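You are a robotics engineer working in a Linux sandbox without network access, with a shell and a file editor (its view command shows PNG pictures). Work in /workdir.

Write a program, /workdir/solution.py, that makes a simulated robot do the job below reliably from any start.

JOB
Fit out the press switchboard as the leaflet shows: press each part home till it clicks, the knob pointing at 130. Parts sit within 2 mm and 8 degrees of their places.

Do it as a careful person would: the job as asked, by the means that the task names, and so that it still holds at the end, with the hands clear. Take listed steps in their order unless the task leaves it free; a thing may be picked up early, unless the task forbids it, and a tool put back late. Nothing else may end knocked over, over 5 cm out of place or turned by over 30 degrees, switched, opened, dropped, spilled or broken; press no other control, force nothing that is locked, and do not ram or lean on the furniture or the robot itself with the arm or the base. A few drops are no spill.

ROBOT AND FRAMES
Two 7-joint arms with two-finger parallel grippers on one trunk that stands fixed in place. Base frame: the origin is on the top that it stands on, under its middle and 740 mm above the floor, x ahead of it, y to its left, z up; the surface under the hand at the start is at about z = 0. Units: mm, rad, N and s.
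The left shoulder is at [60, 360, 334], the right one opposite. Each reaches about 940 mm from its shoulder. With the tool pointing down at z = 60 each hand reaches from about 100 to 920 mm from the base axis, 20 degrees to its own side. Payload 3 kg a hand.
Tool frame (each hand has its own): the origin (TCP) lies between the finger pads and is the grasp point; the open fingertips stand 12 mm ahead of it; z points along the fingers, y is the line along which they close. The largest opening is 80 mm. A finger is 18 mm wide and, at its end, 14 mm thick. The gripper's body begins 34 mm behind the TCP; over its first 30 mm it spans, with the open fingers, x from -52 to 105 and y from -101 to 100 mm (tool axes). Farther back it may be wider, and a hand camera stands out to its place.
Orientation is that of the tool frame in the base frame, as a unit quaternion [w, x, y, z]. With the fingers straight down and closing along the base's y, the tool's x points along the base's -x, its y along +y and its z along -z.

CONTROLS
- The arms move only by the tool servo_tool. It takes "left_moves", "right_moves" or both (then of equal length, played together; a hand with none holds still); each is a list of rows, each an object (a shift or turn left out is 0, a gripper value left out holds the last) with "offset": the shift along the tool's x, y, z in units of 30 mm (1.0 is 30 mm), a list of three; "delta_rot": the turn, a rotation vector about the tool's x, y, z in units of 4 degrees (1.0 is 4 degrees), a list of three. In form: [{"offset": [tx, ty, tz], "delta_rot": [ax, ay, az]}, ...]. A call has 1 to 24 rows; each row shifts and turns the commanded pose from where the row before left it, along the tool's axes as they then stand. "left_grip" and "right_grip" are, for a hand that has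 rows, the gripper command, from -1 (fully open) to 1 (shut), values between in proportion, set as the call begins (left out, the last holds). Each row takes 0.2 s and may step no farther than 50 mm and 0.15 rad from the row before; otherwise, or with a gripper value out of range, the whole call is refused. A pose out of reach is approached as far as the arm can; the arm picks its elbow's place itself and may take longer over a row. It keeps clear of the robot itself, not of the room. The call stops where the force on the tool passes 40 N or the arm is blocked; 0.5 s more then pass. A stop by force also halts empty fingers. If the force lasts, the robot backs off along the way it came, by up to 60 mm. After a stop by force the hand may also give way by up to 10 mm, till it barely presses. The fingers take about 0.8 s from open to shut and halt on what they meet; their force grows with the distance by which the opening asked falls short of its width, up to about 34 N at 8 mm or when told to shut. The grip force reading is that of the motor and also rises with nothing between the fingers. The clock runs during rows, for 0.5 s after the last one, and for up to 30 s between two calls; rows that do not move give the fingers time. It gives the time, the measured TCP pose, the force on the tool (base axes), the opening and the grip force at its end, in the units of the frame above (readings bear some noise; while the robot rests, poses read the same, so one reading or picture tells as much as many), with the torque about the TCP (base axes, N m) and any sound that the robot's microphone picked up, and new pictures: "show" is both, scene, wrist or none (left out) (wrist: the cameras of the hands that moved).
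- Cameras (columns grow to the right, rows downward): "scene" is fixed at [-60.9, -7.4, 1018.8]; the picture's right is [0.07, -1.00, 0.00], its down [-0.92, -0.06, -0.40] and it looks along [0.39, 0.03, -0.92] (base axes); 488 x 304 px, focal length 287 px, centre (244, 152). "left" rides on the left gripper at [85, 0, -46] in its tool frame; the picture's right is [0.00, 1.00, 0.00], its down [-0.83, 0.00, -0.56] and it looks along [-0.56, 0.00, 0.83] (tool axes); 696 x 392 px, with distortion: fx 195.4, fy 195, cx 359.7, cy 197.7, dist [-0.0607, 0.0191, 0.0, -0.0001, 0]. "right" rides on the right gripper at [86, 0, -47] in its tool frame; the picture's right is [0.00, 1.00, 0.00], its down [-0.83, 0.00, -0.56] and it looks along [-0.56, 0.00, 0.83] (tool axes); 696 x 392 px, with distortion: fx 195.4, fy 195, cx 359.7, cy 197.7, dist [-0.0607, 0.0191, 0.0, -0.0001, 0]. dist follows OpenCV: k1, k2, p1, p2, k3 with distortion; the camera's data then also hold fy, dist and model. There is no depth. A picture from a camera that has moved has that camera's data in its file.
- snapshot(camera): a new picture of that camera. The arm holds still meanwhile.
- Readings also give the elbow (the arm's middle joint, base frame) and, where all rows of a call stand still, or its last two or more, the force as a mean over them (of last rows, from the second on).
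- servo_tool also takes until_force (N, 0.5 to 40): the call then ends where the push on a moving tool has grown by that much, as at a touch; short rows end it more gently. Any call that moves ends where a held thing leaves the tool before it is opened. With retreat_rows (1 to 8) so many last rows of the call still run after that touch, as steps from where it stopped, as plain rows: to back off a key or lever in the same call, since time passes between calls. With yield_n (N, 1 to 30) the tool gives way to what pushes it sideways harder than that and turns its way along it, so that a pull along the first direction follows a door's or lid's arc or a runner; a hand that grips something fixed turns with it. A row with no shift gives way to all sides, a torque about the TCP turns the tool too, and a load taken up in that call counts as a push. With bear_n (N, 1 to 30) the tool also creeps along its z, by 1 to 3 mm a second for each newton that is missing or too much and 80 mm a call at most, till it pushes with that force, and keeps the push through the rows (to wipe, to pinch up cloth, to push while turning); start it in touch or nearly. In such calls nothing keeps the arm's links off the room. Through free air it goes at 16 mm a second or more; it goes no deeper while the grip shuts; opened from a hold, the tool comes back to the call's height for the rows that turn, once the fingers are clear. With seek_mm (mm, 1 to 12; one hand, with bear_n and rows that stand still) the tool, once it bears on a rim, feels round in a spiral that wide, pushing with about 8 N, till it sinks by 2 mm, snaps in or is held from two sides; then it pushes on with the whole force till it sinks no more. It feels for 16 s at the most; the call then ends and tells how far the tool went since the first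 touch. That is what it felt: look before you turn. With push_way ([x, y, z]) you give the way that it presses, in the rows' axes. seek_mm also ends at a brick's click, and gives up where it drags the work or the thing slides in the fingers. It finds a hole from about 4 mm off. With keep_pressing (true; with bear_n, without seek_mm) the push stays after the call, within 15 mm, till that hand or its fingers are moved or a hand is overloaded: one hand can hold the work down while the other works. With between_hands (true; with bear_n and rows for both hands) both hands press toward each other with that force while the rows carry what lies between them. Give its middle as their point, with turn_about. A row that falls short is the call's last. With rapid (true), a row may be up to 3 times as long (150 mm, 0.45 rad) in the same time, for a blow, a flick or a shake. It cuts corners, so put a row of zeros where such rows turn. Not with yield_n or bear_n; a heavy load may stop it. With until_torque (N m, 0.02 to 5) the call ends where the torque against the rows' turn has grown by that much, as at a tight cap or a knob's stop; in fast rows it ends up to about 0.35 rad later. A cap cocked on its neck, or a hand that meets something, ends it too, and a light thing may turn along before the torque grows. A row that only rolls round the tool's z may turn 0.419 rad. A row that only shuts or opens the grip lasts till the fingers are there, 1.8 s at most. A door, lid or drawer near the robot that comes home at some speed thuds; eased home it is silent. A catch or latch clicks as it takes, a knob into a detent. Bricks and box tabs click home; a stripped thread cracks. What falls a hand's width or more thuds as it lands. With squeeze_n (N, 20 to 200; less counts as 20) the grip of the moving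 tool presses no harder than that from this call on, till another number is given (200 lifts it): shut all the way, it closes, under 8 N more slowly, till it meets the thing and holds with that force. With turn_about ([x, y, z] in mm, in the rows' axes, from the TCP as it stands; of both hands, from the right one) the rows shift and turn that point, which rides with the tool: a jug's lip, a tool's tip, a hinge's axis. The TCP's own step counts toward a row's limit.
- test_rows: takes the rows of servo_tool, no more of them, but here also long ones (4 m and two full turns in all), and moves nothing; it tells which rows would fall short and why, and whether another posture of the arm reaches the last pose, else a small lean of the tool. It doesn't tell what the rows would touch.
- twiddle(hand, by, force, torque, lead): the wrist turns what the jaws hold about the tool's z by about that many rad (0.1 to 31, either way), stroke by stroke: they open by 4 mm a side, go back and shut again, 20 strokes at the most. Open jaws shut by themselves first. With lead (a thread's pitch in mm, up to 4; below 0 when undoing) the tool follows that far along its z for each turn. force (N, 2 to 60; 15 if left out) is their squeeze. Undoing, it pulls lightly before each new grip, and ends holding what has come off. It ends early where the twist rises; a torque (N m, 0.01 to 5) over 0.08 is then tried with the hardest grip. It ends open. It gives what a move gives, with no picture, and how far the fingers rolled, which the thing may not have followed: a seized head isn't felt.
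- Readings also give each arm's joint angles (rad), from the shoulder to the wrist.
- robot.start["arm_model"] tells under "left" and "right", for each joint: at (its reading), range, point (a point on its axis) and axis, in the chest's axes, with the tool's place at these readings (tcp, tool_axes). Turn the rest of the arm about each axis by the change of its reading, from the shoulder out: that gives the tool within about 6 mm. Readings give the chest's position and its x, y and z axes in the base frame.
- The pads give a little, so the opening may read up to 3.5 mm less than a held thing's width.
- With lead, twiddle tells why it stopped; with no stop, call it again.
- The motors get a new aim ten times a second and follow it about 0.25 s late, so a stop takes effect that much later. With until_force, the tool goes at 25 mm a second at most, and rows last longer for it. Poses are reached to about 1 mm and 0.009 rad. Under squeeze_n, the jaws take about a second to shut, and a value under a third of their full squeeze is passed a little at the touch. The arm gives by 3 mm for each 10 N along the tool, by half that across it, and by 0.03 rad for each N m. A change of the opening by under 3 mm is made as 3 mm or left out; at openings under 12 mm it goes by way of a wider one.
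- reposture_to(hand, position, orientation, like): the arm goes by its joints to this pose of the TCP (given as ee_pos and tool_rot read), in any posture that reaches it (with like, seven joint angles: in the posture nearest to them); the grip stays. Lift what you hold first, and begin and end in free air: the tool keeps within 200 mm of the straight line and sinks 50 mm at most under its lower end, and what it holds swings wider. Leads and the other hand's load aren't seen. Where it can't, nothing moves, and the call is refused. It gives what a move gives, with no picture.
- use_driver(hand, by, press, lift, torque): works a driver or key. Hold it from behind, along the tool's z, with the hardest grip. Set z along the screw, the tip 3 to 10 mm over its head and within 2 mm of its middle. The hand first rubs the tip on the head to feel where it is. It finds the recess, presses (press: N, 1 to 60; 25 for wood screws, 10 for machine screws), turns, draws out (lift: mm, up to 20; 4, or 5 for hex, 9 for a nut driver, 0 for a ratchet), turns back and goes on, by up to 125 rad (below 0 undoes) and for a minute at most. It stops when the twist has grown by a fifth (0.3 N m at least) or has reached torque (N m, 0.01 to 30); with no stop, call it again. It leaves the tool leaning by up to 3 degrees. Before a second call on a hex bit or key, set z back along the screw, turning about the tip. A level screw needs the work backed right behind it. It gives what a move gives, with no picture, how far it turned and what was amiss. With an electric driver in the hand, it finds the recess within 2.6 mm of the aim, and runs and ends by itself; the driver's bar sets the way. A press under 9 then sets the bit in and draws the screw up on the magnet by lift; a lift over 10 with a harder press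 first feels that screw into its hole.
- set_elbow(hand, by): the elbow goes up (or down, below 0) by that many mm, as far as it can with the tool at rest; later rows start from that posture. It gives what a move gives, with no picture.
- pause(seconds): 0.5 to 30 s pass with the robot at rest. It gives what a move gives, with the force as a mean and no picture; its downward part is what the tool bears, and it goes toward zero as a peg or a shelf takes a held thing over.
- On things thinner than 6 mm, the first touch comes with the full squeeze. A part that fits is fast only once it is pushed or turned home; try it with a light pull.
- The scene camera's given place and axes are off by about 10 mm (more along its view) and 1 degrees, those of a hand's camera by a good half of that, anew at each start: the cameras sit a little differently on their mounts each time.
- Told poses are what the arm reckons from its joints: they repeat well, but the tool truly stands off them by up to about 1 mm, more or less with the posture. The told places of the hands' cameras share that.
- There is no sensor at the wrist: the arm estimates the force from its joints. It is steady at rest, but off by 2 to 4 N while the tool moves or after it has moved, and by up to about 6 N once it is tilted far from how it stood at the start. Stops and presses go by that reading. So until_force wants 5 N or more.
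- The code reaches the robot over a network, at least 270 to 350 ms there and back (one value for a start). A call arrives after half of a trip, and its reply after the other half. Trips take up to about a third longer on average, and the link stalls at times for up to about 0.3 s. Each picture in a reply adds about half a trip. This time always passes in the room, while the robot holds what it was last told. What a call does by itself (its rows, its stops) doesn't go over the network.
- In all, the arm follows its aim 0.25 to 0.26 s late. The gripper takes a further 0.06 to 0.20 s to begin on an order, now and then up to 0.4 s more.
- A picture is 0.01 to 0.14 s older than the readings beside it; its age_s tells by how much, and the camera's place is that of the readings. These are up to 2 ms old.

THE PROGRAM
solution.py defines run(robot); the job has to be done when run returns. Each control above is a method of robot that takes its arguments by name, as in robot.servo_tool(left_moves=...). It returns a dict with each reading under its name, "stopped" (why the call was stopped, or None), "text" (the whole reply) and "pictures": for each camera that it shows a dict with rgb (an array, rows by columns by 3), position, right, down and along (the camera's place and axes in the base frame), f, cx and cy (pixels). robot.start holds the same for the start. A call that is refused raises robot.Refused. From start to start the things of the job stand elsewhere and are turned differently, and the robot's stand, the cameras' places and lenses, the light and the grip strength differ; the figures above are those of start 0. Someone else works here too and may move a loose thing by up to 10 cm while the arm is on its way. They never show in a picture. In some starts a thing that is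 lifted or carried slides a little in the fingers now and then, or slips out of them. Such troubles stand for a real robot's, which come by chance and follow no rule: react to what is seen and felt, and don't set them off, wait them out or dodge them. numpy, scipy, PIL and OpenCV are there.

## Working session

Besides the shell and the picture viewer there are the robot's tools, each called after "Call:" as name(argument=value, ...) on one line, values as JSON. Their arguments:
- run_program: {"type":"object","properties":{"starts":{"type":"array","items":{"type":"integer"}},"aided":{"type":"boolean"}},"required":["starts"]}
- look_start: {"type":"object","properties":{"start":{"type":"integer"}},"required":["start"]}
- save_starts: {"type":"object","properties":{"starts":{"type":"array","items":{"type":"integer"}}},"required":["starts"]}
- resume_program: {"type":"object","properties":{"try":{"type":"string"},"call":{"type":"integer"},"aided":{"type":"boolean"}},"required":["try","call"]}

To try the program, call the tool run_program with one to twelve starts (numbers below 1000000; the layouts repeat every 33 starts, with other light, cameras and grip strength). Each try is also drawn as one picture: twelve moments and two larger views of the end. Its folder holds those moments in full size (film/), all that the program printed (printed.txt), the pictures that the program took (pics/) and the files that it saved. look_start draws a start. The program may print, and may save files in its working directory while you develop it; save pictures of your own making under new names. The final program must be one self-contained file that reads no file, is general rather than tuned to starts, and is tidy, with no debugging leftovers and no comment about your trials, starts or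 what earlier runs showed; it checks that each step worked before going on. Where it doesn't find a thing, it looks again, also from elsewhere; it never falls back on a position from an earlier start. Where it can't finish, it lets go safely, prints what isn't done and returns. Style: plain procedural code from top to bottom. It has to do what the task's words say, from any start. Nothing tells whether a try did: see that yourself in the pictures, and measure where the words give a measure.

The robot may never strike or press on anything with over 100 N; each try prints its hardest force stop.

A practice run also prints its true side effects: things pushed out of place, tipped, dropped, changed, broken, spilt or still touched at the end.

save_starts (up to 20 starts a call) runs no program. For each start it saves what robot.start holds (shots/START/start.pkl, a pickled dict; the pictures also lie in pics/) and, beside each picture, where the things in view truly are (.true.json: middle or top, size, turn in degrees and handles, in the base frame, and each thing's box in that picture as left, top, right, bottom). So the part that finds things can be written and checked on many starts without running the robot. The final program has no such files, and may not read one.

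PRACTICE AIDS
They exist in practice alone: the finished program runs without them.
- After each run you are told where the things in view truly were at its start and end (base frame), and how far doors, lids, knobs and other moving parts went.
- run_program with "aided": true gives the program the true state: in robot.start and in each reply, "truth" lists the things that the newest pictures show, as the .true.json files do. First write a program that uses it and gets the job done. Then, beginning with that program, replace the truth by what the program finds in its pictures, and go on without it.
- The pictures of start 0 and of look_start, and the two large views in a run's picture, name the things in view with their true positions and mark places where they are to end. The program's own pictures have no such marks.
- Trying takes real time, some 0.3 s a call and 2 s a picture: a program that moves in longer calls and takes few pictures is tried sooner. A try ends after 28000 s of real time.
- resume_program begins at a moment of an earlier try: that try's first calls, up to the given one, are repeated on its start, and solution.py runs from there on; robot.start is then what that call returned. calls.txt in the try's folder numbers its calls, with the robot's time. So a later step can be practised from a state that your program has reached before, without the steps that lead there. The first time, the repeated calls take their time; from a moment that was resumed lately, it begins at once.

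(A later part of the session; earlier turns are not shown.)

```bash
cd /workdir; cat dev/p6_task.py
```

```text
# ---------------------------------------------------------------- looking round

# Where the camera is held and what it is turned to, in the switchboard's frame, for the left hand; mirrored for the right.
BOARD_VIEWS = [((-40, 250, 300), (-20, 220, 0)), ((0, 130, 220), (20, 10, 60)), ((-110, 0, 220), (10, 0, 60)),
               ((90, 20, 230), (20, 20, 60)), ((0, -120, 230), (20, 0, 60)), ((120, 120, 220), (20, 30, 60)),
               ((-110, 150, 240), (0, 40, 60)), ((20, 100, 300), (0, 70, 60))]
SEARCH_VIEWS = [[((-40, 300, 300), (-40, 290, 0)), ((-140, 110, 280), (-100, 130, 0))],
                [((60, 370, 250), (40, 380, 0)), ((-170, 350, 250), (-170, 350, 0)), ((70, 150, 260), (80, 130, 0)),
                 ((-50, 70, 270), (-10, 50, 60))],
                [((-60, 520, 330), (-60, 520, 0)), ((-220, 170, 330), (-250, 170, 0)), ((120, 240, 300), (200, 220, 0))]]


def view_from(job, hand, joints, tool):
    """A view from a pose of the tool, with the fingers out of the way; None if the hand can't get there."""
    if not travel(job, hand, joints, tool):
        return None
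    if opening(job, hand) < 60:
        set_opening(job, hand, 80)
    return take_view(job, hand)


def look(job, hand, eye, target):
    """A view from a place toward a target; None if the hand can't get there."""
    ways = viewpoints(job, hand, np.array(eye, float), target, airspace(job))[:3]
    return next(filter(None, (view_from(job, hand, joints, tool) for _, joints, tool in ways)), None)


def look_on_board(job, hand, side, eye, target):
    mirror = [1, 1 if side == "left" else -1, 1]
    return look(job, hand, *carry(job["board"], np.array([eye, target]) * mirror))


def calibrate(job, hand, views):
    """Fit the hand camera's mount and the switchboard's pose to views all round it; the pose, or None."""
    level = pose(job["board"][:3, 3] * [1, 1, 0], about(2, turn_vector(job["board"][:3, :3])[2]))
    ground, good, places = [(UNDERLAY + [TABLE], level)], [], []
    for view in itertools.chain(list(views), (look_on_board(job, hand, hand, *ends) for ends in BOARD_VIEWS)):
        if view:
            views += [view] * all(view is not known for known in views)
            fits = [fit(job, [view], SWITCHBOARD, shifted(level, way * view["told"][:3, 2]), ground, (20, 14, 10, 7, 5, 3, 2))
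                    for way in (-12, 0, 12)]
            board, share, _ = max(fits, key=lambda result: result[2])
            good, places = (good + [view], places + [board[:3, 3]]) if share > 0.35 else (good, places)
            if len(good) == 6:
                break
    while len(good) > 2:
        system = np.vstack([np.hstack([np.eye(3), -view["told"][:3, :3]]) for view in good])
        ties = np.diag([0, 0, 0.3, 0.05, 0.05, 0.03])
        both = np.linalg.solve(system.T @ system + ties ** 2, system.T @ np.concatenate(places))
        misses = np.linalg.norm((system @ both).reshape(-1, 3) - places, axis=1)
        if misses.max() < 4:
            job["mount"][hand] = pose(both[3:])
            board, share, _ = fit(job, good, SWITCHBOARD, pose(both[:3], level[:3, :3]), ground, (7, 5, 3, 2, 2),
                                  np.diag([20, 20, 2, 0.003, 0.003, 0.1]), level, calibrate=True)
            log(job, "calibrated", hand, len(good), "%.2f" % share, misses, board[:3, 3], job["mount"][hand][:3, 3])  # DEV
            return board if share > 0.3 else None
        del good[misses.argmax()], places[misses.argmax()]
    return None


def find_board(job):
    """Find the switchboard and bring both hands' reckoning into line with it; the views taken, or None."""
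    for hand, y in (("right", -220), ("left", 150), ("right", -480), ("left", 400), ("right", -50)):
        job["board"], job["mount"][hand] = None, pose()
        views = list(filter(None, [look(job, hand, [300, y, 450], [365, y, 0])]))
        board, match = spot_board(job, views[0]) if views else (None, 0)
        if match > 0.5:
            job["board"] = board
            job["board"] = calibrate(job, hand, views)
        if job["board"] is not None:
            break
    else:
        return None
    hand, more = other(hand), []
    board = calibrate(job, hand, more)
    if board is None:
        job["hands"] = [other(hand)]
        return views
    shift = job["shift"][hand] = job["board"][:3, 3] - board[:3, 3]
    job["aim"][hand] = shifted(job["aim"][hand], shift)
    return views + [{**view, "told": shifted(view["told"], shift), "tool": shifted(view["tool"], shift)} for view in more]


def close_ups(job, place):
    """Views of a place from different sides, one after the other, by the hand that gets round it more easily."""
    blocks, bench, choices = airspace(job), bench_of(job), []
    for hand in job["hands"]:
        ways = []
        for angle in np.arange(8) * np.pi / 4:
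            for slope, distance in ((0.6, 160), (0.35, 200)):
                back = about(2, angle) @ about(1, slope) @ UP
                hidden = cast(bench, place + back * distance, -back[None])[0][0] < distance - 25
                found = [] if hidden else viewpoints(job, hand, place + back * distance, place, blocks)
                if found:
                    ways.append((found[0][0] + 4 * (0.6 - slope), angle, *found[0][1:]))
                    break
        order = []
        while ways:
            order.append(min(ways, key=lambda way: way[0] + 8 * max([np.cos(way[1] - taken[1]) for taken in order] + [0])))
            ways = [way for way in ways if way is not order[-1]]
        parked = np.abs(joints_of(job, hand) - PARKED).max() < 0.4
        choices.append((sum(way[0] for way in order[:3]) + 6 * max(0, 4 - len(order)) + 3 * parked, hand, order))
    _, hand, order = min(choices, key=lambda choice: choice[0])
    return filter(None, (view_from(job, hand, joints, tool) for _, _, joints, tool in order))


def measure(job, part, place, guess=None):
    """Take the part's exact pose from close views of a place; False if it isn't there."""
    views = []
    for view in close_ups(job, place):
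        views.append(view)
        coloured = part["kind"] != "fuse" or not on_panel(job["board"], place)
        if len(views) == 1 and guess is None and coloured and not touching_planes(job, views, part, place):
            break
        if len(views) >= (3 if coloured and part["kind"] != "knob" else 4):
            at, share = pose_from_views(job, views, part, place, guess)
            log(job, "measured", part["kind"], view["hand"], "%.2f" % share, at is not None and (carry(inverse(job["board"]), middle_of(part["kind"], at)), -at[2, :3], job["dev"]))  # DEV
            if share > 0.27:
                lowest = min(carry(at, HULLS[part["kind"]]["points"]), key=lambda point: point[2])
                sunk = ground_under(job["board"], lowest) - lowest[2]
                part["pose"] = shifted(at, UP * sunk * (0 < sunk < 5))
                return True
            if share < 0.15 or len(views) > 4:
                break
    return False


def search_views(job, stage):
    views = []
    for side in sorted(HANDS, key=lambda hand: -np.abs(joints_of(job, hand) - PARKED).max()):
        for places in SEARCH_VIEWS[stage]:
            views += [look_on_board(job, side, side, *places) or look_on_board(job, other(side), side, *places)]
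    return list(filter(None, views))


def find_parts(job, needed, views=()):
    """Measure every loose part whose pose isn't known, looking farther and farther for those of the needed kind."""
    views = list(views)
    for part in job["parts"]:
        if part["pose"] is None and part["guess"] is not None:
            measure(job, part, middle_of(part["kind"], part["guess"]), part["guess"])
        part["guess"] = None
    for stage in range(len(SEARCH_VIEWS) + 1):
        lost = [part for part in job["parts"] if part["pose"] is None]
        if not lost or (stage > 1 and all(part["kind"] != needed for part in lost)):
            return
        if stage < len(SEARCH_VIEWS) and (stage or not views):
            views += search_views(job, stage)
        elif stage:
            views = search_views(job, 0) + search_views(job, 1)
        for part in lost:
            seen = sightings(job, views, part) + (line_sightings(job, views, part) if stage and part["kind"] == "fuse" else [])
            places = [place for score, place in best_apart(seen)[:2 + stage] if score > 0.06]
            log(job, "sightings", part["kind"], [carry(inverse(job["board"]), place)[:2] for place in places])  # DEV
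            any(measure(job, part, place) for place in places)


def forget(part, guess):
    part["pose"], part["guess"] = None, guess


def still_there(job, view, part):
    """The part's pose as a new view shows it; None if the view shows that it has been moved."""
    at, share, evidence = fit(job, [view], SHAPES[part["kind"]], part["pose"], scenery(job, part), (4, 2, 2),
                              np.diag([1.5, 1.5, 0.3, 0.005, 0.005, 0.02]))
    log(job, "  still", part["kind"], "%.2f %.0f" % (share, evidence), brief(at, part["pose"]))  # DEV
    if (share < 0.2 and evidence < -8) or gap(at, part["pose"])[0] > 5:
        return None
    return at if share > 0.25 else part["pose"]


# ---------------------------------------------------------------- handling the parts

def reach(job, hand, tool, height, posture):
    """Bring the tool to a height over a pose, in a posture from which it can go straight down to it."""
    above = shifted(tool, height * UP)
    if np.all(np.less(gap(job["aim"][hand], above), (40, 0.25))):
        if move(job, hand, above, 10, until_force=15) and in_reach(job, hand, tool):
            return True
    for near, pull in ((posture, 3), (joints_of(job, hand), 0.5), (PARKED, 0.25)):
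        joints = best_posture(hand, [above, tool], obstacles(job), near, pull)[0]
        if joints is None or let_slip(job, hand):
            return False
        if travel(job, hand, joints, above) and in_reach(job, hand, shifted(tool, -1.5 * UP)):
            return True
    return False


def settle(job, hand, goal):
    """Take out what is left of the tool's distance from a goal."""
    miss = goal[:3, 3] - measured(job, hand)[:3, 3]
    if 0.35 < np.linalg.norm(miss) < 4:
        move(job, hand, shifted(job["aim"][hand], miss))


def rise(job, hand, height):
    """Lift the tool; where the arm can't go straight up, on a slant away from its foot."""
    start = job["aim"][hand]
    away = unit((start[:3, 3] - SHOULDER[hand]) * [1, 1, 0])
    for slant in (0, 0, 0.2, 0.5):
        move(job, hand, shifted(start, height * (UP + slant * away)), 15)
        if measured(job, hand)[2, 3] > start[2, 3] + height - 15:
            return
        log(job, "rise failed", hand, job["now"]["stopped"], brief(measured(job, hand), start))  # DEV


def nothing_moved(job, hand, part, place):
    """Look once more at a part and its neighbours; those that have been moved are forgotten."""
    view = take_view(job, hand)
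    near = [thing for thing in loose_parts(job) if np.linalg.norm(thing["pose"][:3, 3] - place) < 200]
    for thing, at in [(thing, still_there(job, view, thing)) for thing in near]:
        if at is None and not thing["doubted"]:
            forget(thing, thing["pose"])
        elif at is not None and thing is part:
            part["pose"] = at
        thing["doubted"] = at is None
    return all(thing["pose"] is not None for thing in near)


def grip(job, hand, tool, grasp):
    """Shut the jaws on a part and lift it; False, and the jaws open again, if it isn't between them or sticks."""
    settle(job, hand, tool)
    set_opening(job, hand, 0)
    log(job, "  gripped", opening(job, hand), grasp["width"], job["now"][hand + "_force"])  # DEV
    if abs(opening(job, hand) - grasp["width"]) < 3 + 0.12 * grasp["width"]:
        move(job, hand, shifted(tool, 14 * UP), 7, until_force=12)
        log(job, "  lifted", brief(measured(job, hand), tool), job["now"]["stopped"], job["now"][hand + "_force"])  # DEV
        if measured(job, hand)[2, 3] > tool[2, 3] + 10:
            job["held"][hand] = grasp["width"]
            return True
    set_opening(job, hand, grasp["spread"])
    return False


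def shove(job, hand, tool, shift):
    """Push gently along a shift and draw back a little; False if the part wouldn't slide."""
    move(job, hand, shifted(tool, shift), 5, until_force=8)
    log(job, "  shoved", brief(measured(job, hand), tool), job["now"]["stopped"], job["now"][hand + "_force"])  # DEV
    gone = gap(measured(job, hand), tool)[0]
    move(job, hand, shifted(job["aim"][hand], -min(gone, 6) * unit(shift)))
    return gone > 15


def begin_leg(job, part, leg):
    """Take or push a part as planned, unless it or a neighbour has been moved; the hand ends up in the air."""
    hand, tool, before, done = leg["hand"], leg["pick"], part["pose"], False
    set_opening(job, hand, leg["grasp"]["spread"] if "grasp" in leg else 0)
    if reach(job, hand, tool, LIFT, leg["postures"][0]):
        if not nothing_moved(job, hand, part, tool[:3, 3]):
            return
        tool = part["pose"] @ inverse(before) @ tool
        forget(part, part["pose"])
        if move(job, hand, shifted(tool, 40 * UP), until_force=15) or not job["now"]["stopped"]:
            move(job, hand, tool, 8, until_force=15)
        log(job, "  at pick", brief(measured(job, hand), tool), job["now"]["stopped"], job["now"][hand + "_force"])  # DEV
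        if gap(measured(job, hand), tool)[0] < 3:
            done = grip(job, hand, tool, leg["grasp"]) if "grasp" in leg else shove(job, hand, tool, leg["shift"])
        if done and "shift" in leg:
            forget(part, leg["target"])
        rise(job, hand, tool[2, 3] + LIFT - job["aim"][hand][2, 3])
    part["misses"] = 0 if done else part["misses"] + 1
    job["failed"] += [(hand, tool)] * (not done)


def has_slid(job, view, part, grasp):
    """Whether a view shows that the held part no longer sits in the hand as it was taken."""
    at, axes = view["tool"] @ inverse(grasp), view["tool"][:3, :3]
    spread = np.kron(np.eye(2), axes) * [1, 0.8, 1, 0.005, 0.01, 0.005]
    fits = [fit(job, [view], SHAPES[part["kind"]], shifted(at, axes @ shift), scenery(job, part), (3, 2, 2), spread, at)
            for shift in lattice((-1.5, 1.5), [0], (-1.5, 1.5))]
    _, share, evidence = max(fits, key=lambda result: result[2])
    log(job, "  in hand", "%.2f %.0f" % (share, evidence), "SLID" * bool(share < 0.25 and evidence < -8))  # DEV
    return share < 0.25 and evidence < -8


def board_in(job, view, part, grasp):
    """The switchboard's pose as a view shows it; if it has been shifted on the bench, that is taken over."""
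    known = job["board"]
    others = [(UNDERLAY + [TABLE], known), (SHAPES[part["kind"]], view["tool"] @ inverse(grasp))] + scenery(job, part)[1:]
    near = fit(job, [view], SWITCHBOARD, known, others, (3, 2, 2), np.diag([0.7, 0.7, 0.4, 0.001, 0.001, 0.003]))
    far = fit(job, [view], SWITCHBOARD, known, others, (20, 14, 10, 7, 5, 3, 2), np.diag([20, 20, 0.3, 0.001, 0.001, 0.1]))
    log(job, "  board", "%.2f" % near[1], brief(near[0], known), "far %.2f" % far[1], brief(far[0], known), "MOVED" * bool(far[1] > max(0.3, near[1] + 0.1)))  # DEV
    if far[1] > max(0.3, near[1] + 0.1):
        job["board"] = far[0]
        for thing in job["parts"]:
            thing["pose"] = far[0] @ inverse(known) @ thing["pose"] if thing["seated"] else thing["pose"]
        return far[0]
    return near[0] if near[1] > 0.3 else known


def clicked(job):
    return any(word in sound for sound in job["heard"] for word in ("snap", "click"))


def knob_seen(job, hand, part, at, shifts):
    """The knob's pose near a given one, with its pointer as a new view shows it; None if it isn't made out."""
    view = take_view(job, hand)
    spread = np.kron(np.eye(2), at[:3, :3]) * [1, 1, 1, 0.02, 0.02, 0.3]
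    body = max((fit(job, [view], SHAPES["knob"][:3], shifted(at, shift), scenery(job, part), (3, 2, 2), spread)
                for shift in shifts), key=lambda result: result[2])[0]
    fits = [fit(job, [view], SHAPES["knob"], start, scenery(job, part), (2, 2, 2), spread)
            for start in (at, pointer_turned(job, [view], at), pointer_turned(job, [view], body))]
    found, share, _ = max(fits, key=lambda result: result[2])
    log(job, "  pointer", [(round(r[2]), round(np.degrees(turn_vector((inverse(at) @ r[0])[:3, :3]))[2], 1)) for r in fits], brief(found, at), "%.2f" % share)  # DEV
    return found if share > 0.27 else None


def aim_pointer(job, part, hand, grasp, above):
    """Turn the held knob till it is seen to lie as at a pose above its seat; the grasp is corrected."""
    for _ in range(3):
        tool = measured(job, hand)
        at = tool @ inverse(grasp["tool"])
        seen = knob_seen(job, hand, part, at, lattice((-4, 0, 4), [0], (-4, 0, 4)) @ tool[:3, :3].T)
        if seen is None:
            return
        grasp["tool"] = inverse(seen) @ tool
        move(job, hand, above @ grasp["tool"], 10, until_force=15)
        if gap(at, seen)[1] < 0.05:
            return


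def feel_in(job, part, hand, grasp, target, width):
    """Feel the held part into its socket, searching so many mm wide; how far it then stands above its seat."""
    above = shifted(target, (19 if part["kind"] == "cover" else 14) * UP)
    move(job, hand, above @ grasp["tool"], 10, until_force=15)
    if part["kind"] == "knob":
        aim_pointer(job, part, hand, grasp, above)
    tool = target @ grasp["tool"]
    settle(job, hand, above @ grasp["tool"])
    log(job, "  at lead", brief(measured(job, hand), above @ grasp["tool"]), job["now"]["stopped"])  # DEV
    hold_still(job, hand, 10, bear_n=8 if part["kind"] == "knob" else 12, seek_mm=width, push_way=(-tool[2, :3]).tolist())
    job["aim"][hand] = measured(job, hand)
    log(job, "  pushed", brief(measured(job, hand), tool), job["heard"], job["now"]["stopped"], job["now"]["text"][-330:].replace("\n", " / "))  # DEV
    return (measured(job, hand)[:3, 3] - tool[:3, 3])[2]


def come_over(job, part):
    """Bring closed fingertips over a part that stands in its socket; the hand and its pose in touch, or None."""
    top = carry(part["pose"], [0, 0, HULLS[part["kind"]]["points"][:, 2].max() + 12])
    tools = np.array([pose(top, about(2, yaw) @ about(0, np.pi)) for yaw in np.arange(24) * np.pi / 12])
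    blocks = obstacles(job, part)
    room = tightness(tools, 0, 0, blocks)
    ways = [(hand, tool, cost, *best_posture(hand, [shifted(tool, HOVER * UP), tool], blocks, joints_of(job, hand)))
            for hand in job["hands"] for tool, cost in zip(tools, room) if np.isfinite(cost)]
    ways = [way for way in ways if way[3] is not None]
    for _ in range(5 if ways else 0):
        hand, tool, _, joints, _ = min(ways, key=lambda way: way[2] + way[4] + 4 * failures(job, *way[:2]))
        set_opening(job, hand, 0)
        if reach(job, hand, tool, HOVER, joints):
            return hand, tool
        job["failed"].append((hand, tool))
    return None


def press_home(job, part):
    """Press on the top of a part till it clicks, provided that it is felt there and, if the knob, points right."""
    hand, tool = come_over(job, part) or (None, None)
    if hand and part["kind"] == "knob":
        seen = knob_seen(job, hand, part, part["pose"], [2 * UP, 5 * UP])
        if seen is not None and abs(turn_vector((inverse(part["pose"]) @ seen)[:3, :3])[2]) > 0.075:
            return
    if hand:
        if move(job, hand, shifted(tool, 11 * UP), 10, until_force=15):
            move(job, hand, shifted(tool, -4 * UP), 1, until_force=6)
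        log(job, "  touched", brief(measured(job, hand), tool), job["heard"], job["now"]["stopped"], job["now"][hand + "_force"])  # DEV
        for force in (18, 30):
            if not clicked(job) and -2 < (measured(job, hand) - tool)[2, 3] < 10:
                hold_still(job, hand, 8, bear_n=force)
                job["aim"][hand] = measured(job, hand)
        log(job, "  pressed", brief(measured(job, hand), tool), job["heard"], job["now"]["stopped"], job["now"][hand + "_force"])  # DEV
        rise(job, hand, HOVER + 20)


def let_go(job, hand, spread, height):
    set_opening(job, hand, spread)
    job["held"][hand] = None
    rise(job, hand, height)


def lay_down(job, part, hand, grasp, tool):
    """Lower the held part toward a tool pose till it touches, and let go of it."""
    if move(job, hand, shifted(tool, 35 * UP), 15, until_force=15):
        move(job, hand, shifted(tool, 0.5 * UP), 6, until_force=10)
    log(job, "  laid", brief(measured(job, hand), tool), job["now"]["stopped"])  # DEV
    forget(part, tool @ inverse(grasp["tool"]))
    let_go(job, hand, grasp["spread"], LIFT)


def seat_part(job, part, hand, grasp, seat):
    """Put the part that is held over its socket in, let go and press it home; False if it didn't go in."""
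    seat = inverse(job["board"]) @ seat
    for width in (4, 7):
        view = take_view(job, hand)
        if has_slid(job, view, part, grasp["tool"]):
            return False
        job["heard"].clear()
        target = board_in(job, view, part, grasp["tool"]) @ seat
        proud = feel_in(job, part, hand, grasp, target, width)
        if let_slip(job, hand):
            return False
        if clicked(job) or proud < 6:
            let_go(job, hand, grasp["width"] + 8, HOVER + 20)
            part["pose"] = target
            if not clicked(job):
                press_home(job, part)
            part["seated"] = clicked(job)
            if not part["seated"]:
                forget(part, shifted(target, proud * UP))
            return True
        rise(job, hand, HOVER - proud)
    return False


def deliver(job, part, leg):
    """Carry the held part to its target, and seat it or lay it down there; plan anew where that fails."""
    hand, grasp, first, may_seat = leg["hand"], leg["grasp"].copy(), leg, True
    for _ in range(5):
        tool = leg["target"] @ grasp["tool"]
        if not reach(job, hand, tool, HOVER if leg["seated"] else LIFT, leg["postures"][1]):
            job["failed"] += [(hand, tool)] * (not let_slip(job, hand))
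        elif not leg["seated"]:
            return lay_down(job, part, hand, grasp, tool)
        elif seat_part(job, part, hand, grasp, leg["target"]):
            return
        else:
            may_seat = False
        if let_slip(job, hand):
            break
        grasp["cost"], grasp["pick"] = 0, first["pick"]
        held = {**part, "pose": measured(job, hand) @ inverse(grasp["tool"])}
        leg = plan_leg(job, held, np.array([grasp]), [hand], may_seat)
        log(job, "replan", describe(job, leg))  # DEV
        if not leg:
            break
    back = not let_slip(job, hand) and reach(job, hand, first["pick"], LIFT, first["postures"][0])
    here = measured(job, hand)
    below = shifted(here, (ground_under(job["board"], here[:3, 3]) - here[2, 3]) * UP)
    log(job, "gave up", part["kind"], opening(job, hand), back, measured(job, hand)[:3, 3], job["heard"], job["now"]["stopped"])  # DEV
    if let_slip(job, hand):
        job["held"][hand] = None
        forget(part, shifted(below, 12 * UP) @ inverse(grasp["tool"]))
        rise(job, hand, max(0, 140 - here[2, 3]))
    else:
        lay_down(job, part, hand, grasp, first["pick"] if back else below)


def fit_part(job, kind):
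    """Get a part of this kind into its seat; True once it has clicked home."""
    job["reserved"] = []
    for _ in range(14):
        find_parts(job, kind)
        part, leg = next_leg(job, kind)
        if not leg:
            return False
        begin_leg(job, part, leg)
        if job["held"][leg["hand"]]:
            deliver(job, part, leg)
        if part["seated"]:
            return True
    return False


def start_job(robot):
    job = {"robot": robot, "now": robot.start, "heard": [], "failed": [], "board": None, "hands": HANDS, "to do": list(SEATS),
           "held": dict.fromkeys(HANDS), "shift": dict.fromkeys(HANDS, np.zeros(3)), "mount": dict.fromkeys(HANDS, pose()),
           "parts": [{"kind": kind, "pose": None, "guess": None, "doubted": False, "misses": 0, "seated": False} for kind, _ in SEATS]}
    job["aim"] = {hand: measured(job, hand) for hand in HANDS}
    job["camera to tool"] = {hand: inverse(told_camera(robot.start["pictures"][hand])) @ job["aim"][hand] for hand in HANDS}
    return job


def run(robot):
    job = start_job(robot)
    for hand in HANDS:
        x, y, _ = job["aim"][hand][:3, 3]
        if x > 420:
            move(job, hand, pose([420, y + 0.35 * (SHOULDER[hand][1] - y), 370], job["aim"][hand][:3, :3]), 30)
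    views = find_board(job)
    to_do = job["to do"]
    if views:
        find_parts(job, to_do[0][0], views)
        while to_do and fit_part(job, to_do[0][0]):
            to_do.pop(0)
    for hand in HANDS:
        travel(job, hand, PARKED)
    print("Not done: " + ", ".join(kind for kind, _ in to_do) if to_do else "All parts have clicked home.")
```

```bash
cd /workdir; cat dev/p5_plan.py
```

```text
# ---------------------------------------------------------------- choosing grips

# Where a part can be taken: the axis along which the jaws close and two corners of what lies between them.
LAMP_GRIPS = [(1, (-4, -10.7, 0), (4, 10.7, 14)), (2, (-4.5, -4.5, -11), (4.5, 4.5, 18))]
GRIPS = {"fuse": [(0, (-22, -6.5, 8), (22, 6.5, 25)), (0, (-30, -11, 0), (30, 11, 8)), (1, (-20, -7.2, 8), (20, 7.2, 25)),
                  (1, (-28, -12, 0), (28, 12, 8)), (2, (-12, -6.5, 0), (12, 6.5, 26))],
         "relay": [(0, (-18, -13, 2), (18, 13, 40)), (1, (-16, -15, 2), (16, 15, 40))]
         + [(2, (x - 4, y - 4, -11), (x + 4, y + 4, 42)) for x, y in RELAY_PINS],
         "timer": [(0, (-22, -20, 2), (22, 20, 54)), (1, (-20, -22, 2), (20, 22, 54))]
         + [(2, (x - 4, y - 4, -11), (x + 4, y + 4, 56)) for x, y in TIMER_PINS],
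         "red lamp": LAMP_GRIPS, "green lamp": LAMP_GRIPS,
         "knob": [(1, (-4, -16, 0), (4, 16, 16)), (2, (-10, -10, 0), (10, 10, 20))],
         "cover": [(0, (-14.5, -29, 0), (14.5, 29, 22)), (1, (-14, -29.5, 0), (14, 29.5, 22))]}
# A grasp: the tool's pose in the part's frame and at the pick, the width held, the opening that clears the whole
# part, and a number shared by the grasps that differ by a shift alone.
GRASP = np.dtype([("tool", float, (4, 4)), ("pick", float, (4, 4)), ("width", float), ("spread", float),
                  ("cost", float), ("family", int)])
FLOOR = [block([-500, -500, -50], [500, 500, 0])]
LIFT, HOVER = 85.0, 45.0


@functools.cache
def grasp_table(kind):
    """All ways to hold a part; they cost less the more of the pads bears on it and the nearer to its middle."""
    cells, points, found = lattice(np.arange(-8.5, 9), [0], np.arange(-8.5, 9)), HULLS[kind]["points"], []
    for axis, low, high in GRIPS[kind]:
        middle, half, face = np.add(low, high) / 2, np.subtract(high, low) / 2, np.arange(3) != axis
        closing, across = np.eye(3)[axis], np.eye(3)[face]
        centres = middle + lattice(*(np.linspace(-h - 3, h + 3, 11 + 2 * (h > 6)) for h in half[face])) @ across
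        in_the_way = [shape["points"] for shape in SHAPES[kind]
                      if np.abs(shape["points"][:, axis] - middle[axis]).max() > half[axis] + 2]
        spread = min(80, 2 * np.abs(points[:, axis] - middle[axis]).max() + 11)
        for lean, roll in itertools.product(np.radians(np.arange(0, 360, 4)), (1, -1)):
            ahead = [np.sin(lean), -np.cos(lean)] @ across
            rot = np.column_stack([np.cross(roll * closing, ahead), roll * closing, ahead])
            spots = centres[:, None] + cells @ rot.T
            touch = np.all(np.abs(spots - middle) < half, axis=2)
            area = np.maximum(touch.sum(1), 1)
            off = (spots * touch[..., None]).sum(1) / area[:, None] - SHAPES[kind][0]["middle"]
            good = (area > 58) & ((centres - 3 * ahead) @ ahead - (points @ ahead).min() < 28)
            for solid_points in in_the_way:
                over = (spots > solid_points.min(0) - 1.5) & (spots < solid_points.max(0) + 1.5)
                good &= ~over[..., face].all(2).any(1)
            grasps = np.zeros(good.sum(), GRASP)
            grasps["tool"] = pose(rot=rot)
            grasps["tool"][:, :3, 3] = centres[good] - 3 * ahead
            grasps["cost"] = (110 / area + np.abs(off) @ (face / [6, 6, 30]))[good] + (axis == 2)
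            grasps["width"], grasps["spread"], grasps["family"] = 2 * half[axis], spread, len(found)
            found.append(grasps)
    return np.concatenate(found)


def tightness(tools, widths, spreads, blocks):
    """How little room the hand has at each of some tool poses; infinite where it might touch something."""
    costs, widths, spreads = np.broadcast_arrays(np.full(len(tools), np.inf), widths, spreads)
    downward = (tools[:, 2, 2] < -0.15) & (np.abs(tools[:, 2, 1]) < 0.55) & off_feet(tools)
    for width, spread in set(zip(widths[downward], spreads[downward])):
        which = np.nonzero(downward & (widths == width) & (spreads == spread))[0]
        shut, body = hand_points(width)
        fingers = np.vstack([shut, hand_points(spread)[0]])
        costs[which] = 0
        for points, least, enough, weight in ((fingers[::19], 1.3, 2, 0), (body[::13], 4, 5, 0), (fingers, 1.3, 4, 1), (body, 4, 14, 1)):
            if len(which):
                placed = points @ tools[which, :3, :3].transpose(0, 2, 1) + tools[which, None, :3, 3]
                room = clearance(placed, blocks, far=enough)
                costs[which] += np.where(room > least, weight * ((enough - room) / (enough - least)) ** 2, np.inf)
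                which = which[room > least]
    return costs


def cheapest(grasps, extra):
    """The grasps that remain possible once a cost is added to each, the cheapest first."""
    grasps = grasps[np.isfinite(extra)]
    grasps["cost"] += extra[np.isfinite(extra)]
    return grasps[np.argsort(grasps["cost"])]


def distinct(grasps):
    return grasps[np.sort(np.unique(grasps["family"], return_index=True)[1])]


def pickings(kind, at, blocks):
    """The grasps that can take a part where it lies. Round parts are taken from any side, and jaws that would
    have to close on a slant may also close on the level."""
    spins = [0.0]
    if kind in ROUND:
        spins = np.arctan2(-at[2, 1], -at[2, 0]) + np.arange(6 if abs(at[2, 2]) > 0.7 else 1) * np.pi / 6
    found, middle = [], middle_of(kind, at)
    for spin, axis in itertools.product(spins, range(3)):
        frame, table = at @ pose(rot=about(2, spin)), grasp_table(kind)
        closing = frame[:3, axis]
        slant = np.arcsin(np.clip(closing[2], -1, 1))
        for righted in ([] if abs(slant) > 0.6 else [0] if abs(slant) < 0.1 else [0, 1]):
            stance = nudged(frame, np.append([0, 0, 0], righted * slant * unit(np.cross(UP, closing))), middle)
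            grasps = table[(np.abs(table["tool"][:, axis, 1]) > 0.5) & (table["tool"][:, :3, 2] @ stance[2, :3] < -0.15)]
            grasps["pick"], grasps["tool"] = stance @ grasps["tool"], pose(rot=about(2, spin)) @ grasps["tool"]
            grasps["family"] += 10000 * len(found)
            grasps["cost"] += 2 * righted
            found.append(grasps)
    grasps = np.concatenate(found)
    return cheapest(grasps, tightness(grasps["pick"], grasps["width"], grasps["spread"], blocks))


def puttings(grasps, target, blocks, seated):
    """Those of some grasps that can also let go of the part at a target; upright ones cost less."""
    tools = target @ grasps["tool"]
    spreads = grasps["width"] + 8 if seated else grasps["spread"]
    return cheapest(grasps, tightness(tools, grasps["width"], spreads, blocks) + (1 + tools[:, 2, 2]) * (3 if seated else 1))


def failures(job, hand, tool):
    """How often a hand has already failed at about this tool pose."""
    return sum(arm == hand and np.all(np.less(gap(at, tool), (15, 0.3))) for arm, at in job["failed"])


def ways_down(job, hand, tool, height, blocks):
    """The postures from which an arm can come down on a tool pose from a height, and how hard that is in each."""
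    key = hand, height, *(tool[:3] * [20, 20, 20, 0.1]).round().ravel()
    if key not in job["ways"]:
        joints, costs = rated_postures(hand, [shifted(tool, height * UP), tool], blocks)
        easy = costs < costs.min(initial=np.inf) + 5
        job["ways"][key] = joints[easy], costs[easy] / 2 + 4 * failures(job, hand, tool)
    return job["ways"][key]


def easiest_leg(job, legs, blocks, hands, seated, worst=np.inf):
    """Of some (cost, grasp, pick, target), the one that an arm does most easily; None if there is none below worst."""
    best = None
    for (cost, grasp, pick, target), hand in itertools.product(sorted(legs, key=lambda leg: leg[0]), hands):
        if cost >= worst:
            break
        ends, end_costs = ways_down(job, hand, target @ grasp["tool"], HOVER if seated else LIFT, blocks)
        if cost + end_costs.min(initial=np.inf) >= worst:
            continue
        starts, start_costs = (ends, np.zeros(len(ends))) if pick is None else ways_down(job, hand, pick, LIFT, blocks)
        sweeps = np.linalg.norm((starts[:, None] - ends) * [0.7, 1, 0.7, 1, 1, 1, 0.5], axis=2)
        costs = cost + start_costs[:, None] + end_costs + 0.8 * np.maximum(0, sweeps - 1.5)
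        if costs.min(initial=np.inf) < worst:
            worst, (i, j) = costs.min(), np.unravel_index(costs.argmin(), costs.shape)
            best = {"hand": hand, "grasp": grasp, "pick": pick, "target": target, "postures": (starts[i], ends[j]),
                    "cost": worst, "seated": seated}
    return best


def seat_poses(job, kind):
    """The poses in which a part fits the next free seat of its kind."""
    seat = next(seat for wanted, seat in job["to do"] if wanted == kind)
    count = {"fuse": 2, "cover": 2, "red lamp": 20, "green lamp": 20}.get(kind, 1)
    return [job["board"] @ pose(seat, about(2, 2 * np.pi * k / count)) for k in range(count)]


def seating_legs(job, kind, grasps, blocks):
    """The ways to seat a part in some grasps; the knob is best held so that the camera sees its pointer."""
    if kind == "knob":
        facing = unit((grasps["tool"] @ CAMERA)[:, :3, 3] - 20 * UP)[:, 2]
        grasps = cheapest(grasps, 10 * np.maximum(0, 0.6 - facing))
    return [(grasp["cost"], grasp, grasp["pick"], target) for target in seat_poses(job, kind)
            for grasp in distinct(puttings(grasps, target, blocks, True))]


def standing(blocks, ground=MAT_TOP):
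    """The blocks that rise above some ground."""
    return [(frame, half) for frame, half in blocks if frame[2, 3] + np.abs(frame[2, :3]) @ half > ground + 5]


def free_spots(job, kind, blocks):
    """Roomy places on the mat or the bench, well off the mat's edge and the arms' feet, some in easy reach of each arm."""
    places = lattice(np.arange(-240, 101, 20), np.arange(-440, 461, 20), [0])
    beyond = (np.abs(places[:, :2]) - [140, 380]).max(1)
    places[:, 2] = MAT_TOP * (beyond < 0)
    places = carry(job["board"], places[np.abs(beyond) > HULLS[kind]["radius"] + 25 * (beyond > 0) + 5])
    room = clearance(places[:, None] + 10 * UP, standing(blocks) + job["reserved"], far=130)
    distances = [np.linalg.norm((places - SHOULDER[hand])[:, :2], axis=1) for hand in HANDS]
    usable, spots = (room > HULLS[kind]["radius"] + 10) & (np.minimum(*distances) > 245), []
    for distance in distances:
        merit = np.where(usable, room - np.maximum(0, np.abs(distance - 440) - 120), -np.inf)
        for _ in range(6):
            best = merit.argmax()
            spots += [places[best]] * bool(merit[best] > -300 and not any((places[best] == spot).all() for spot in spots))
            merit[np.linalg.norm(places - places[best], axis=1) < 90] = -np.inf
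    return spots


def carrying_cost(job, *places):
    """A cost for the length of a way, and more for its stretch over the switchboard."""
    way = carry(inverse(job["board"]), np.linspace(places[:-1], places[1:], 20))
    over = np.all(np.abs(way[..., :2]) < [115, 160], axis=2).mean(0)
    return np.linalg.norm(np.diff(places, axis=0), axis=1) @ (0.0007 + 0.003 * over)


def layings(job, kind, grasps, way, down, blocks, hands):
    """For a part that is to rest on way instead of down: its pose on the floor, the pose to let go in, some grasps.

    Where the hand can't turn it all the way, it is left to tip over by the rest.
    """
    flat = laid(kind, np.eye(3), way, np.zeros(3), 0.0)
    for lowest in unit([way, way.round(), way + 0.2 * down, way + 0.4 * down]):
        release = laid(kind, flat[:3, :3], lowest, np.zeros(3), 0.0)
        found = (grasp for grasp in distinct(puttings(grasps, release, FLOOR, False))
                 if any((ways_down(job, hand, grasp["pick"], LIFT, blocks)[1] < 6).any() for hand in hands))
        found = [grasp for k, grasp in zip(range(37), found) if k in (0, 1, 2, 3, 6, 10, 16, 24, 36)]
        if found or way @ down < -0.5:
            break
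    found = np.array(found, GRASP)
    found["cost"] += 5 * gap(flat, release)[1]
    return flat, release, found


def best_laying(job, part, grasps, blocks, hands, worst):
    """The leg that lays the part down where it is best taken to its seat from, or else on another face or spot."""
    kind, down = part["kind"], -part["pose"][2, :3]
    moves = np.array([pose(spot, about(2, yaw)) for spot in free_spots(job, kind, blocks) for yaw in np.arange(12) * np.pi / 6])
    here, seat = part["pose"][:3, 3], seat_poses(job, kind)[0][:3, 3]
    detours = np.array([carrying_cost(job, here, at[:3, 3], seat) for at in moves]) - carrying_cost(job, here, seat)
    options = []
    for way in rest_ways(kind, down):
        flat, release, firsts = layings(job, kind, grasps, way, down, blocks, hands)
        if not len(firsts):
            continue
        onward, seconds = seating_legs(job, kind, pickings(kind, flat, FLOOR), blocks), []
        for hand in job["hands"]:
            legs = [(cost, grasp, None, target) for cost, grasp, _, target in onward]
            for _ in range(3):
                leg = easiest_leg(job, legs, blocks, [hand], True)
                seconds += [leg] * bool(leg)
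                legs = [other_leg for other_leg in legs if leg and other_leg[1]["family"] != leg["grasp"]["family"]]
        both = np.concatenate([firsts, np.array([leg["grasp"] for leg in seconds], GRASP)])
        tools = [release @ grasp["tool"] for grasp in firsts] + [flat @ leg["grasp"]["tool"] for leg in seconds]
        extra = np.array([tightness(moves @ tool, width, spread, blocks) - tightness(tool[None], width, spread, FLOOR)
                          for tool, width, spread in zip(tools, both["width"], both["spread"])]).T
        extra[:, :len(firsts)] += detours[:, None]
        for at, costs in zip(moves, extra + both["cost"]):
            there = [(cost, grasp, grasp["pick"], at @ release) for cost, grasp in zip(costs, firsts)]
            onward = [(cost, leg["grasp"], at @ flat @ leg["grasp"]["tool"], leg["target"]) for cost, leg in zip(costs[len(firsts):], seconds)]
            stuck = 18 + 4 * (way @ down > 0.9)
            options.append((costs[:len(firsts)].min() + costs[len(firsts):].min(initial=stuck), there, onward, stuck))
    best, weighed = None, 0
    for least, there, onward, stuck in sorted(options, key=lambda option: option[0]):
        weighed += best is not None
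        if least >= worst or (weighed > 150 and best["onward"]):
            break
        second = easiest_leg(job, onward, blocks, job["hands"], True, worst - min(leg[0] for leg in there))
        rest = second["cost"] if second else stuck
        first = easiest_leg(job, there, blocks, hands, False, worst - rest)
        if first:
            worst = first["cost"] + rest
            best = {**first, "cost": worst, "onward": second}
    return best


def plan_leg(job, part, grasps=None, hands=None, may_seat=True):
    """What to do next with a part, or with one that a hand holds in a given grasp: seat it, or lay it down anew."""
    blocks, hands, job["ways"] = obstacles(job, part), hands or job["hands"], {}
    for give in (0, 20, 45):
        if grasps is None or not len(grasps):
            grasps = pickings(part["kind"], part["pose"], obstacles(job, part, give))
    due = may_seat and part["kind"] == job["to do"][0][0]
    direct = easiest_leg(job, seating_legs(job, part["kind"], grasps, blocks), blocks, hands, True) if due else None
    if cost_of(direct) < 7:
        return direct
    return best_laying(job, part, grasps, blocks, hands, cost_of(direct)) or direct


def slides(job, part, blocks):
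    """The straight ways on which a part can slide, as (merit, shift): the roomier their end, the better."""
    points = np.vstack([carry(frame, half * lattice(*[np.linspace(-1, 1, 5)] * 3))
                        for frame, half in part_blocks(part["kind"], part["pose"])])
    middle, walls = middle_of(part["kind"], part["pose"]), standing(blocks, points[:, 2].min())
    shifts = np.arange(0, 121, 8)[:, None] * about(2, np.arange(24) * np.pi / 12)[:, None, :, 0]
    room = clearance(points + shifts[:, :, None], walls)
    free = np.logical_and.accumulate(room > np.clip(room[:, :1] - 0.5, -3, 1), axis=1)
    shifts = shifts[:, 3::3][free[:, 3::3]]
    shifts = shifts[np.all(np.abs(carry(inverse(job["board"]), middle + shifts)[:, :2] - [-60, 0]) < [230, 470], axis=1)]
    if not len(shifts):
        return []
    to_feet = np.min([np.linalg.norm((middle + shifts - foot)[:, :2], axis=1) for foot in SHOULDER.values()], axis=0)
    merits = clearance((middle + shifts)[:, None], walls + job["reserved"], far=80) + np.minimum(to_feet, 260)
    return sorted(zip(merits - 0.1 * np.linalg.norm(shifts, axis=1), shifts), key=lambda slide: -slide[0])


def push_starts(part, way):
    """Tool poses just behind a part from which the closed fingers can push it one way, and their costs."""
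    middle, points = middle_of(part["kind"], part["pose"]), carry(part["pose"], HULLS[part["kind"]]["points"])
    rows = lattice((0, 0.2, 0.45, 0.8), np.arange(8) * np.pi / 4, np.arange(12) * np.pi / 6, (3, 17), (0, -11, 11))
    tilt, bearing, yaw, height, aside = rows[(rows[:, 0] > 0) | (rows[:, 1] == 0)].T
    heading = about(2, np.arctan2(way[1], way[0]))
    tools = np.tile(np.eye(4), (len(tilt), 1, 1))
    rots = tools[:, :3, :3] = heading @ about(2, bearing) @ about(1, tilt) @ about(2, yaw - bearing) @ about(0, np.pi)
    tools[:, :3, 3] = middle - 6 * rots[:, :, 2] + aside[:, None] * heading[:, 1] - 18 * way
    tools[:, 2, 3] = points[:, 2].min() + height - (rots[:, 2] @ hand_points(0)[0].T).min(1)
    own = part_blocks(part["kind"], part["pose"])
    touching = reached = ~np.isfinite(tightness(tools, 0, 0, own))
    for _ in range(13):
        tools[touching, :3, 3] -= 4 * way
        touching = touching.copy()
        touching[touching] = ~np.isfinite(tightness(tools[touching], 0, 0, own))
    costs = 4 * (1 - np.cos(tilt)) + np.abs(np.sin(2 * yaw)) + height / 8 + np.abs(aside) / 6
    return tools[reached & ~touching], costs[reached & ~touching]


def shoving(job, starts, costs, shift, blocks):
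    """The easiest way to push along a shift from one of some tool poses; None if there is none."""
    for share in np.linspace(0, 1, int(np.linalg.norm(shift) / 16) + 2):
        tools = starts.copy()
        tools[:, :3, 3] += share * shift
        extra = tightness(tools, 0, 0, blocks)
        starts, costs = starts[np.isfinite(extra)], (costs + extra / 3)[np.isfinite(extra)]
    best = None
    for k, hand in itertools.product(np.argsort(costs)[:100], job["hands"]):
        if costs[k] + 1 >= cost_of(best):
            break
        tools = [shifted(starts[k], by) for by in (LIFT * UP, 0, shift, shift + LIFT * UP)]
        joints, strains = rated_postures(hand, tools, blocks)
        cost = costs[k] + strains.min(initial=np.inf) / 2 + 4 * failures(job, hand, starts[k])
        if cost < cost_of(best):
            best = {"hand": hand, "pick": starts[k], "shift": shift, "postures": [joints[strains.argmin()]], "cost": cost}
    return best


def plan_shove(job, part):
    """A push that leaves a part where it is easier to take; None if there is none."""
    blocks, kind, legs = obstacles(job, part), part["kind"], []
    starts = functools.cache(lambda way: push_starts(part, np.array(way)))
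    lowest = carry(part["pose"], HULLS[kind]["points"])[:, 2].min()
    for merit, shift in slides(job, part, blocks)[:60]:
        leg = shoving(job, *starts(tuple(unit(shift).round(4))), shift, blocks)
        if leg:
            end = shifted(part["pose"], shift + (ground_under(job["board"], middle_of(kind, part["pose"]) + shift) - lowest) * UP)
            takes = [(grasp["cost"], grasp, None, end) for grasp in distinct(pickings(kind, end, blocks))]
            ease = min(15, cost_of(easiest_leg(job, takes, blocks, job["hands"], False, 15)))
            legs.append({**leg, "target": end, "cost": leg["cost"] + ease - merit / 15})
            log(job, "  slide", shift, "merit %.0f ease %.1f" % (merit, ease), describe(job, leg)) if job.get("talk") else 0  # DEV
        if len(legs) == 8:
            break
    return min(legs, key=cost_of, default=None)


def cost_of(leg):
    return leg["cost"] if leg else np.inf


def loose_parts(job):
    return [part for part in job["parts"] if part["pose"] is not None and not part["seated"]]


def in_the_way(job, part, worst):
    """The loose parts that block a much easier plan for a part; the room that this plan needs is kept free."""
    wish = plan_leg({**job, "parts": [thing for thing in job["parts"] if thing["seated"]]}, part)
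    if cost_of(wish) + 3 >= worst:
        return []
    last = wish.get("onward") or wish
    tools, grasps = np.array([wish["pick"], last["target"] @ last["grasp"]["tool"]]), np.array([wish["grasp"], last["grasp"]], GRASP)
    job["reserved"] += [block([-52, -102, -116], [108, 102, 12], tool @ pose(40 * UP * k)) for tool in tools for k in (0, -1)]
    costs = [(tightness(tools, grasps["width"], grasps["spread"], part_blocks(thing["kind"], thing["pose"])).sum(), thing)
             for thing in loose_parts(job) if thing is not part]
    return [thing for cost, thing in costs if cost > 1]


def leg_or_shove(job, part, leg):
    """A push in place of a leg, where there is none or the part has been missed twice running."""
    return leg if leg and part["misses"] % 3 < 2 else plan_shove(job, part) or leg


def next_leg(job, kind):
    """The part to move next, with its leg: one of this kind, or one that is in its way."""
    wanted = [part for part in loose_parts(job) if part["kind"] == kind]
    plans = sorted(((part, plan_leg(job, part)) for part in wanted), key=lambda plan: cost_of(plan[1]) + 3 * plan[0]["misses"])
    log(job, "plans", kind, [describe(job, leg) for _, leg in plans])  # DEV
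    least = min((cost_of(leg) for _, leg in plans), default=0)
    blockers = ((blocker, plan_leg(job, blocker)) for part in wanted if least > 9 for blocker in in_the_way(job, part, least))
    for part, leg in itertools.chain(blockers, plans):
        leg = leg_or_shove(job, part, leg)
        if part["kind"] != kind or (leg and "shift" in leg): log(job, "clearing", part["kind"], describe(job, leg))  # DEV
        if leg:
            return part, leg
    return None, None
```

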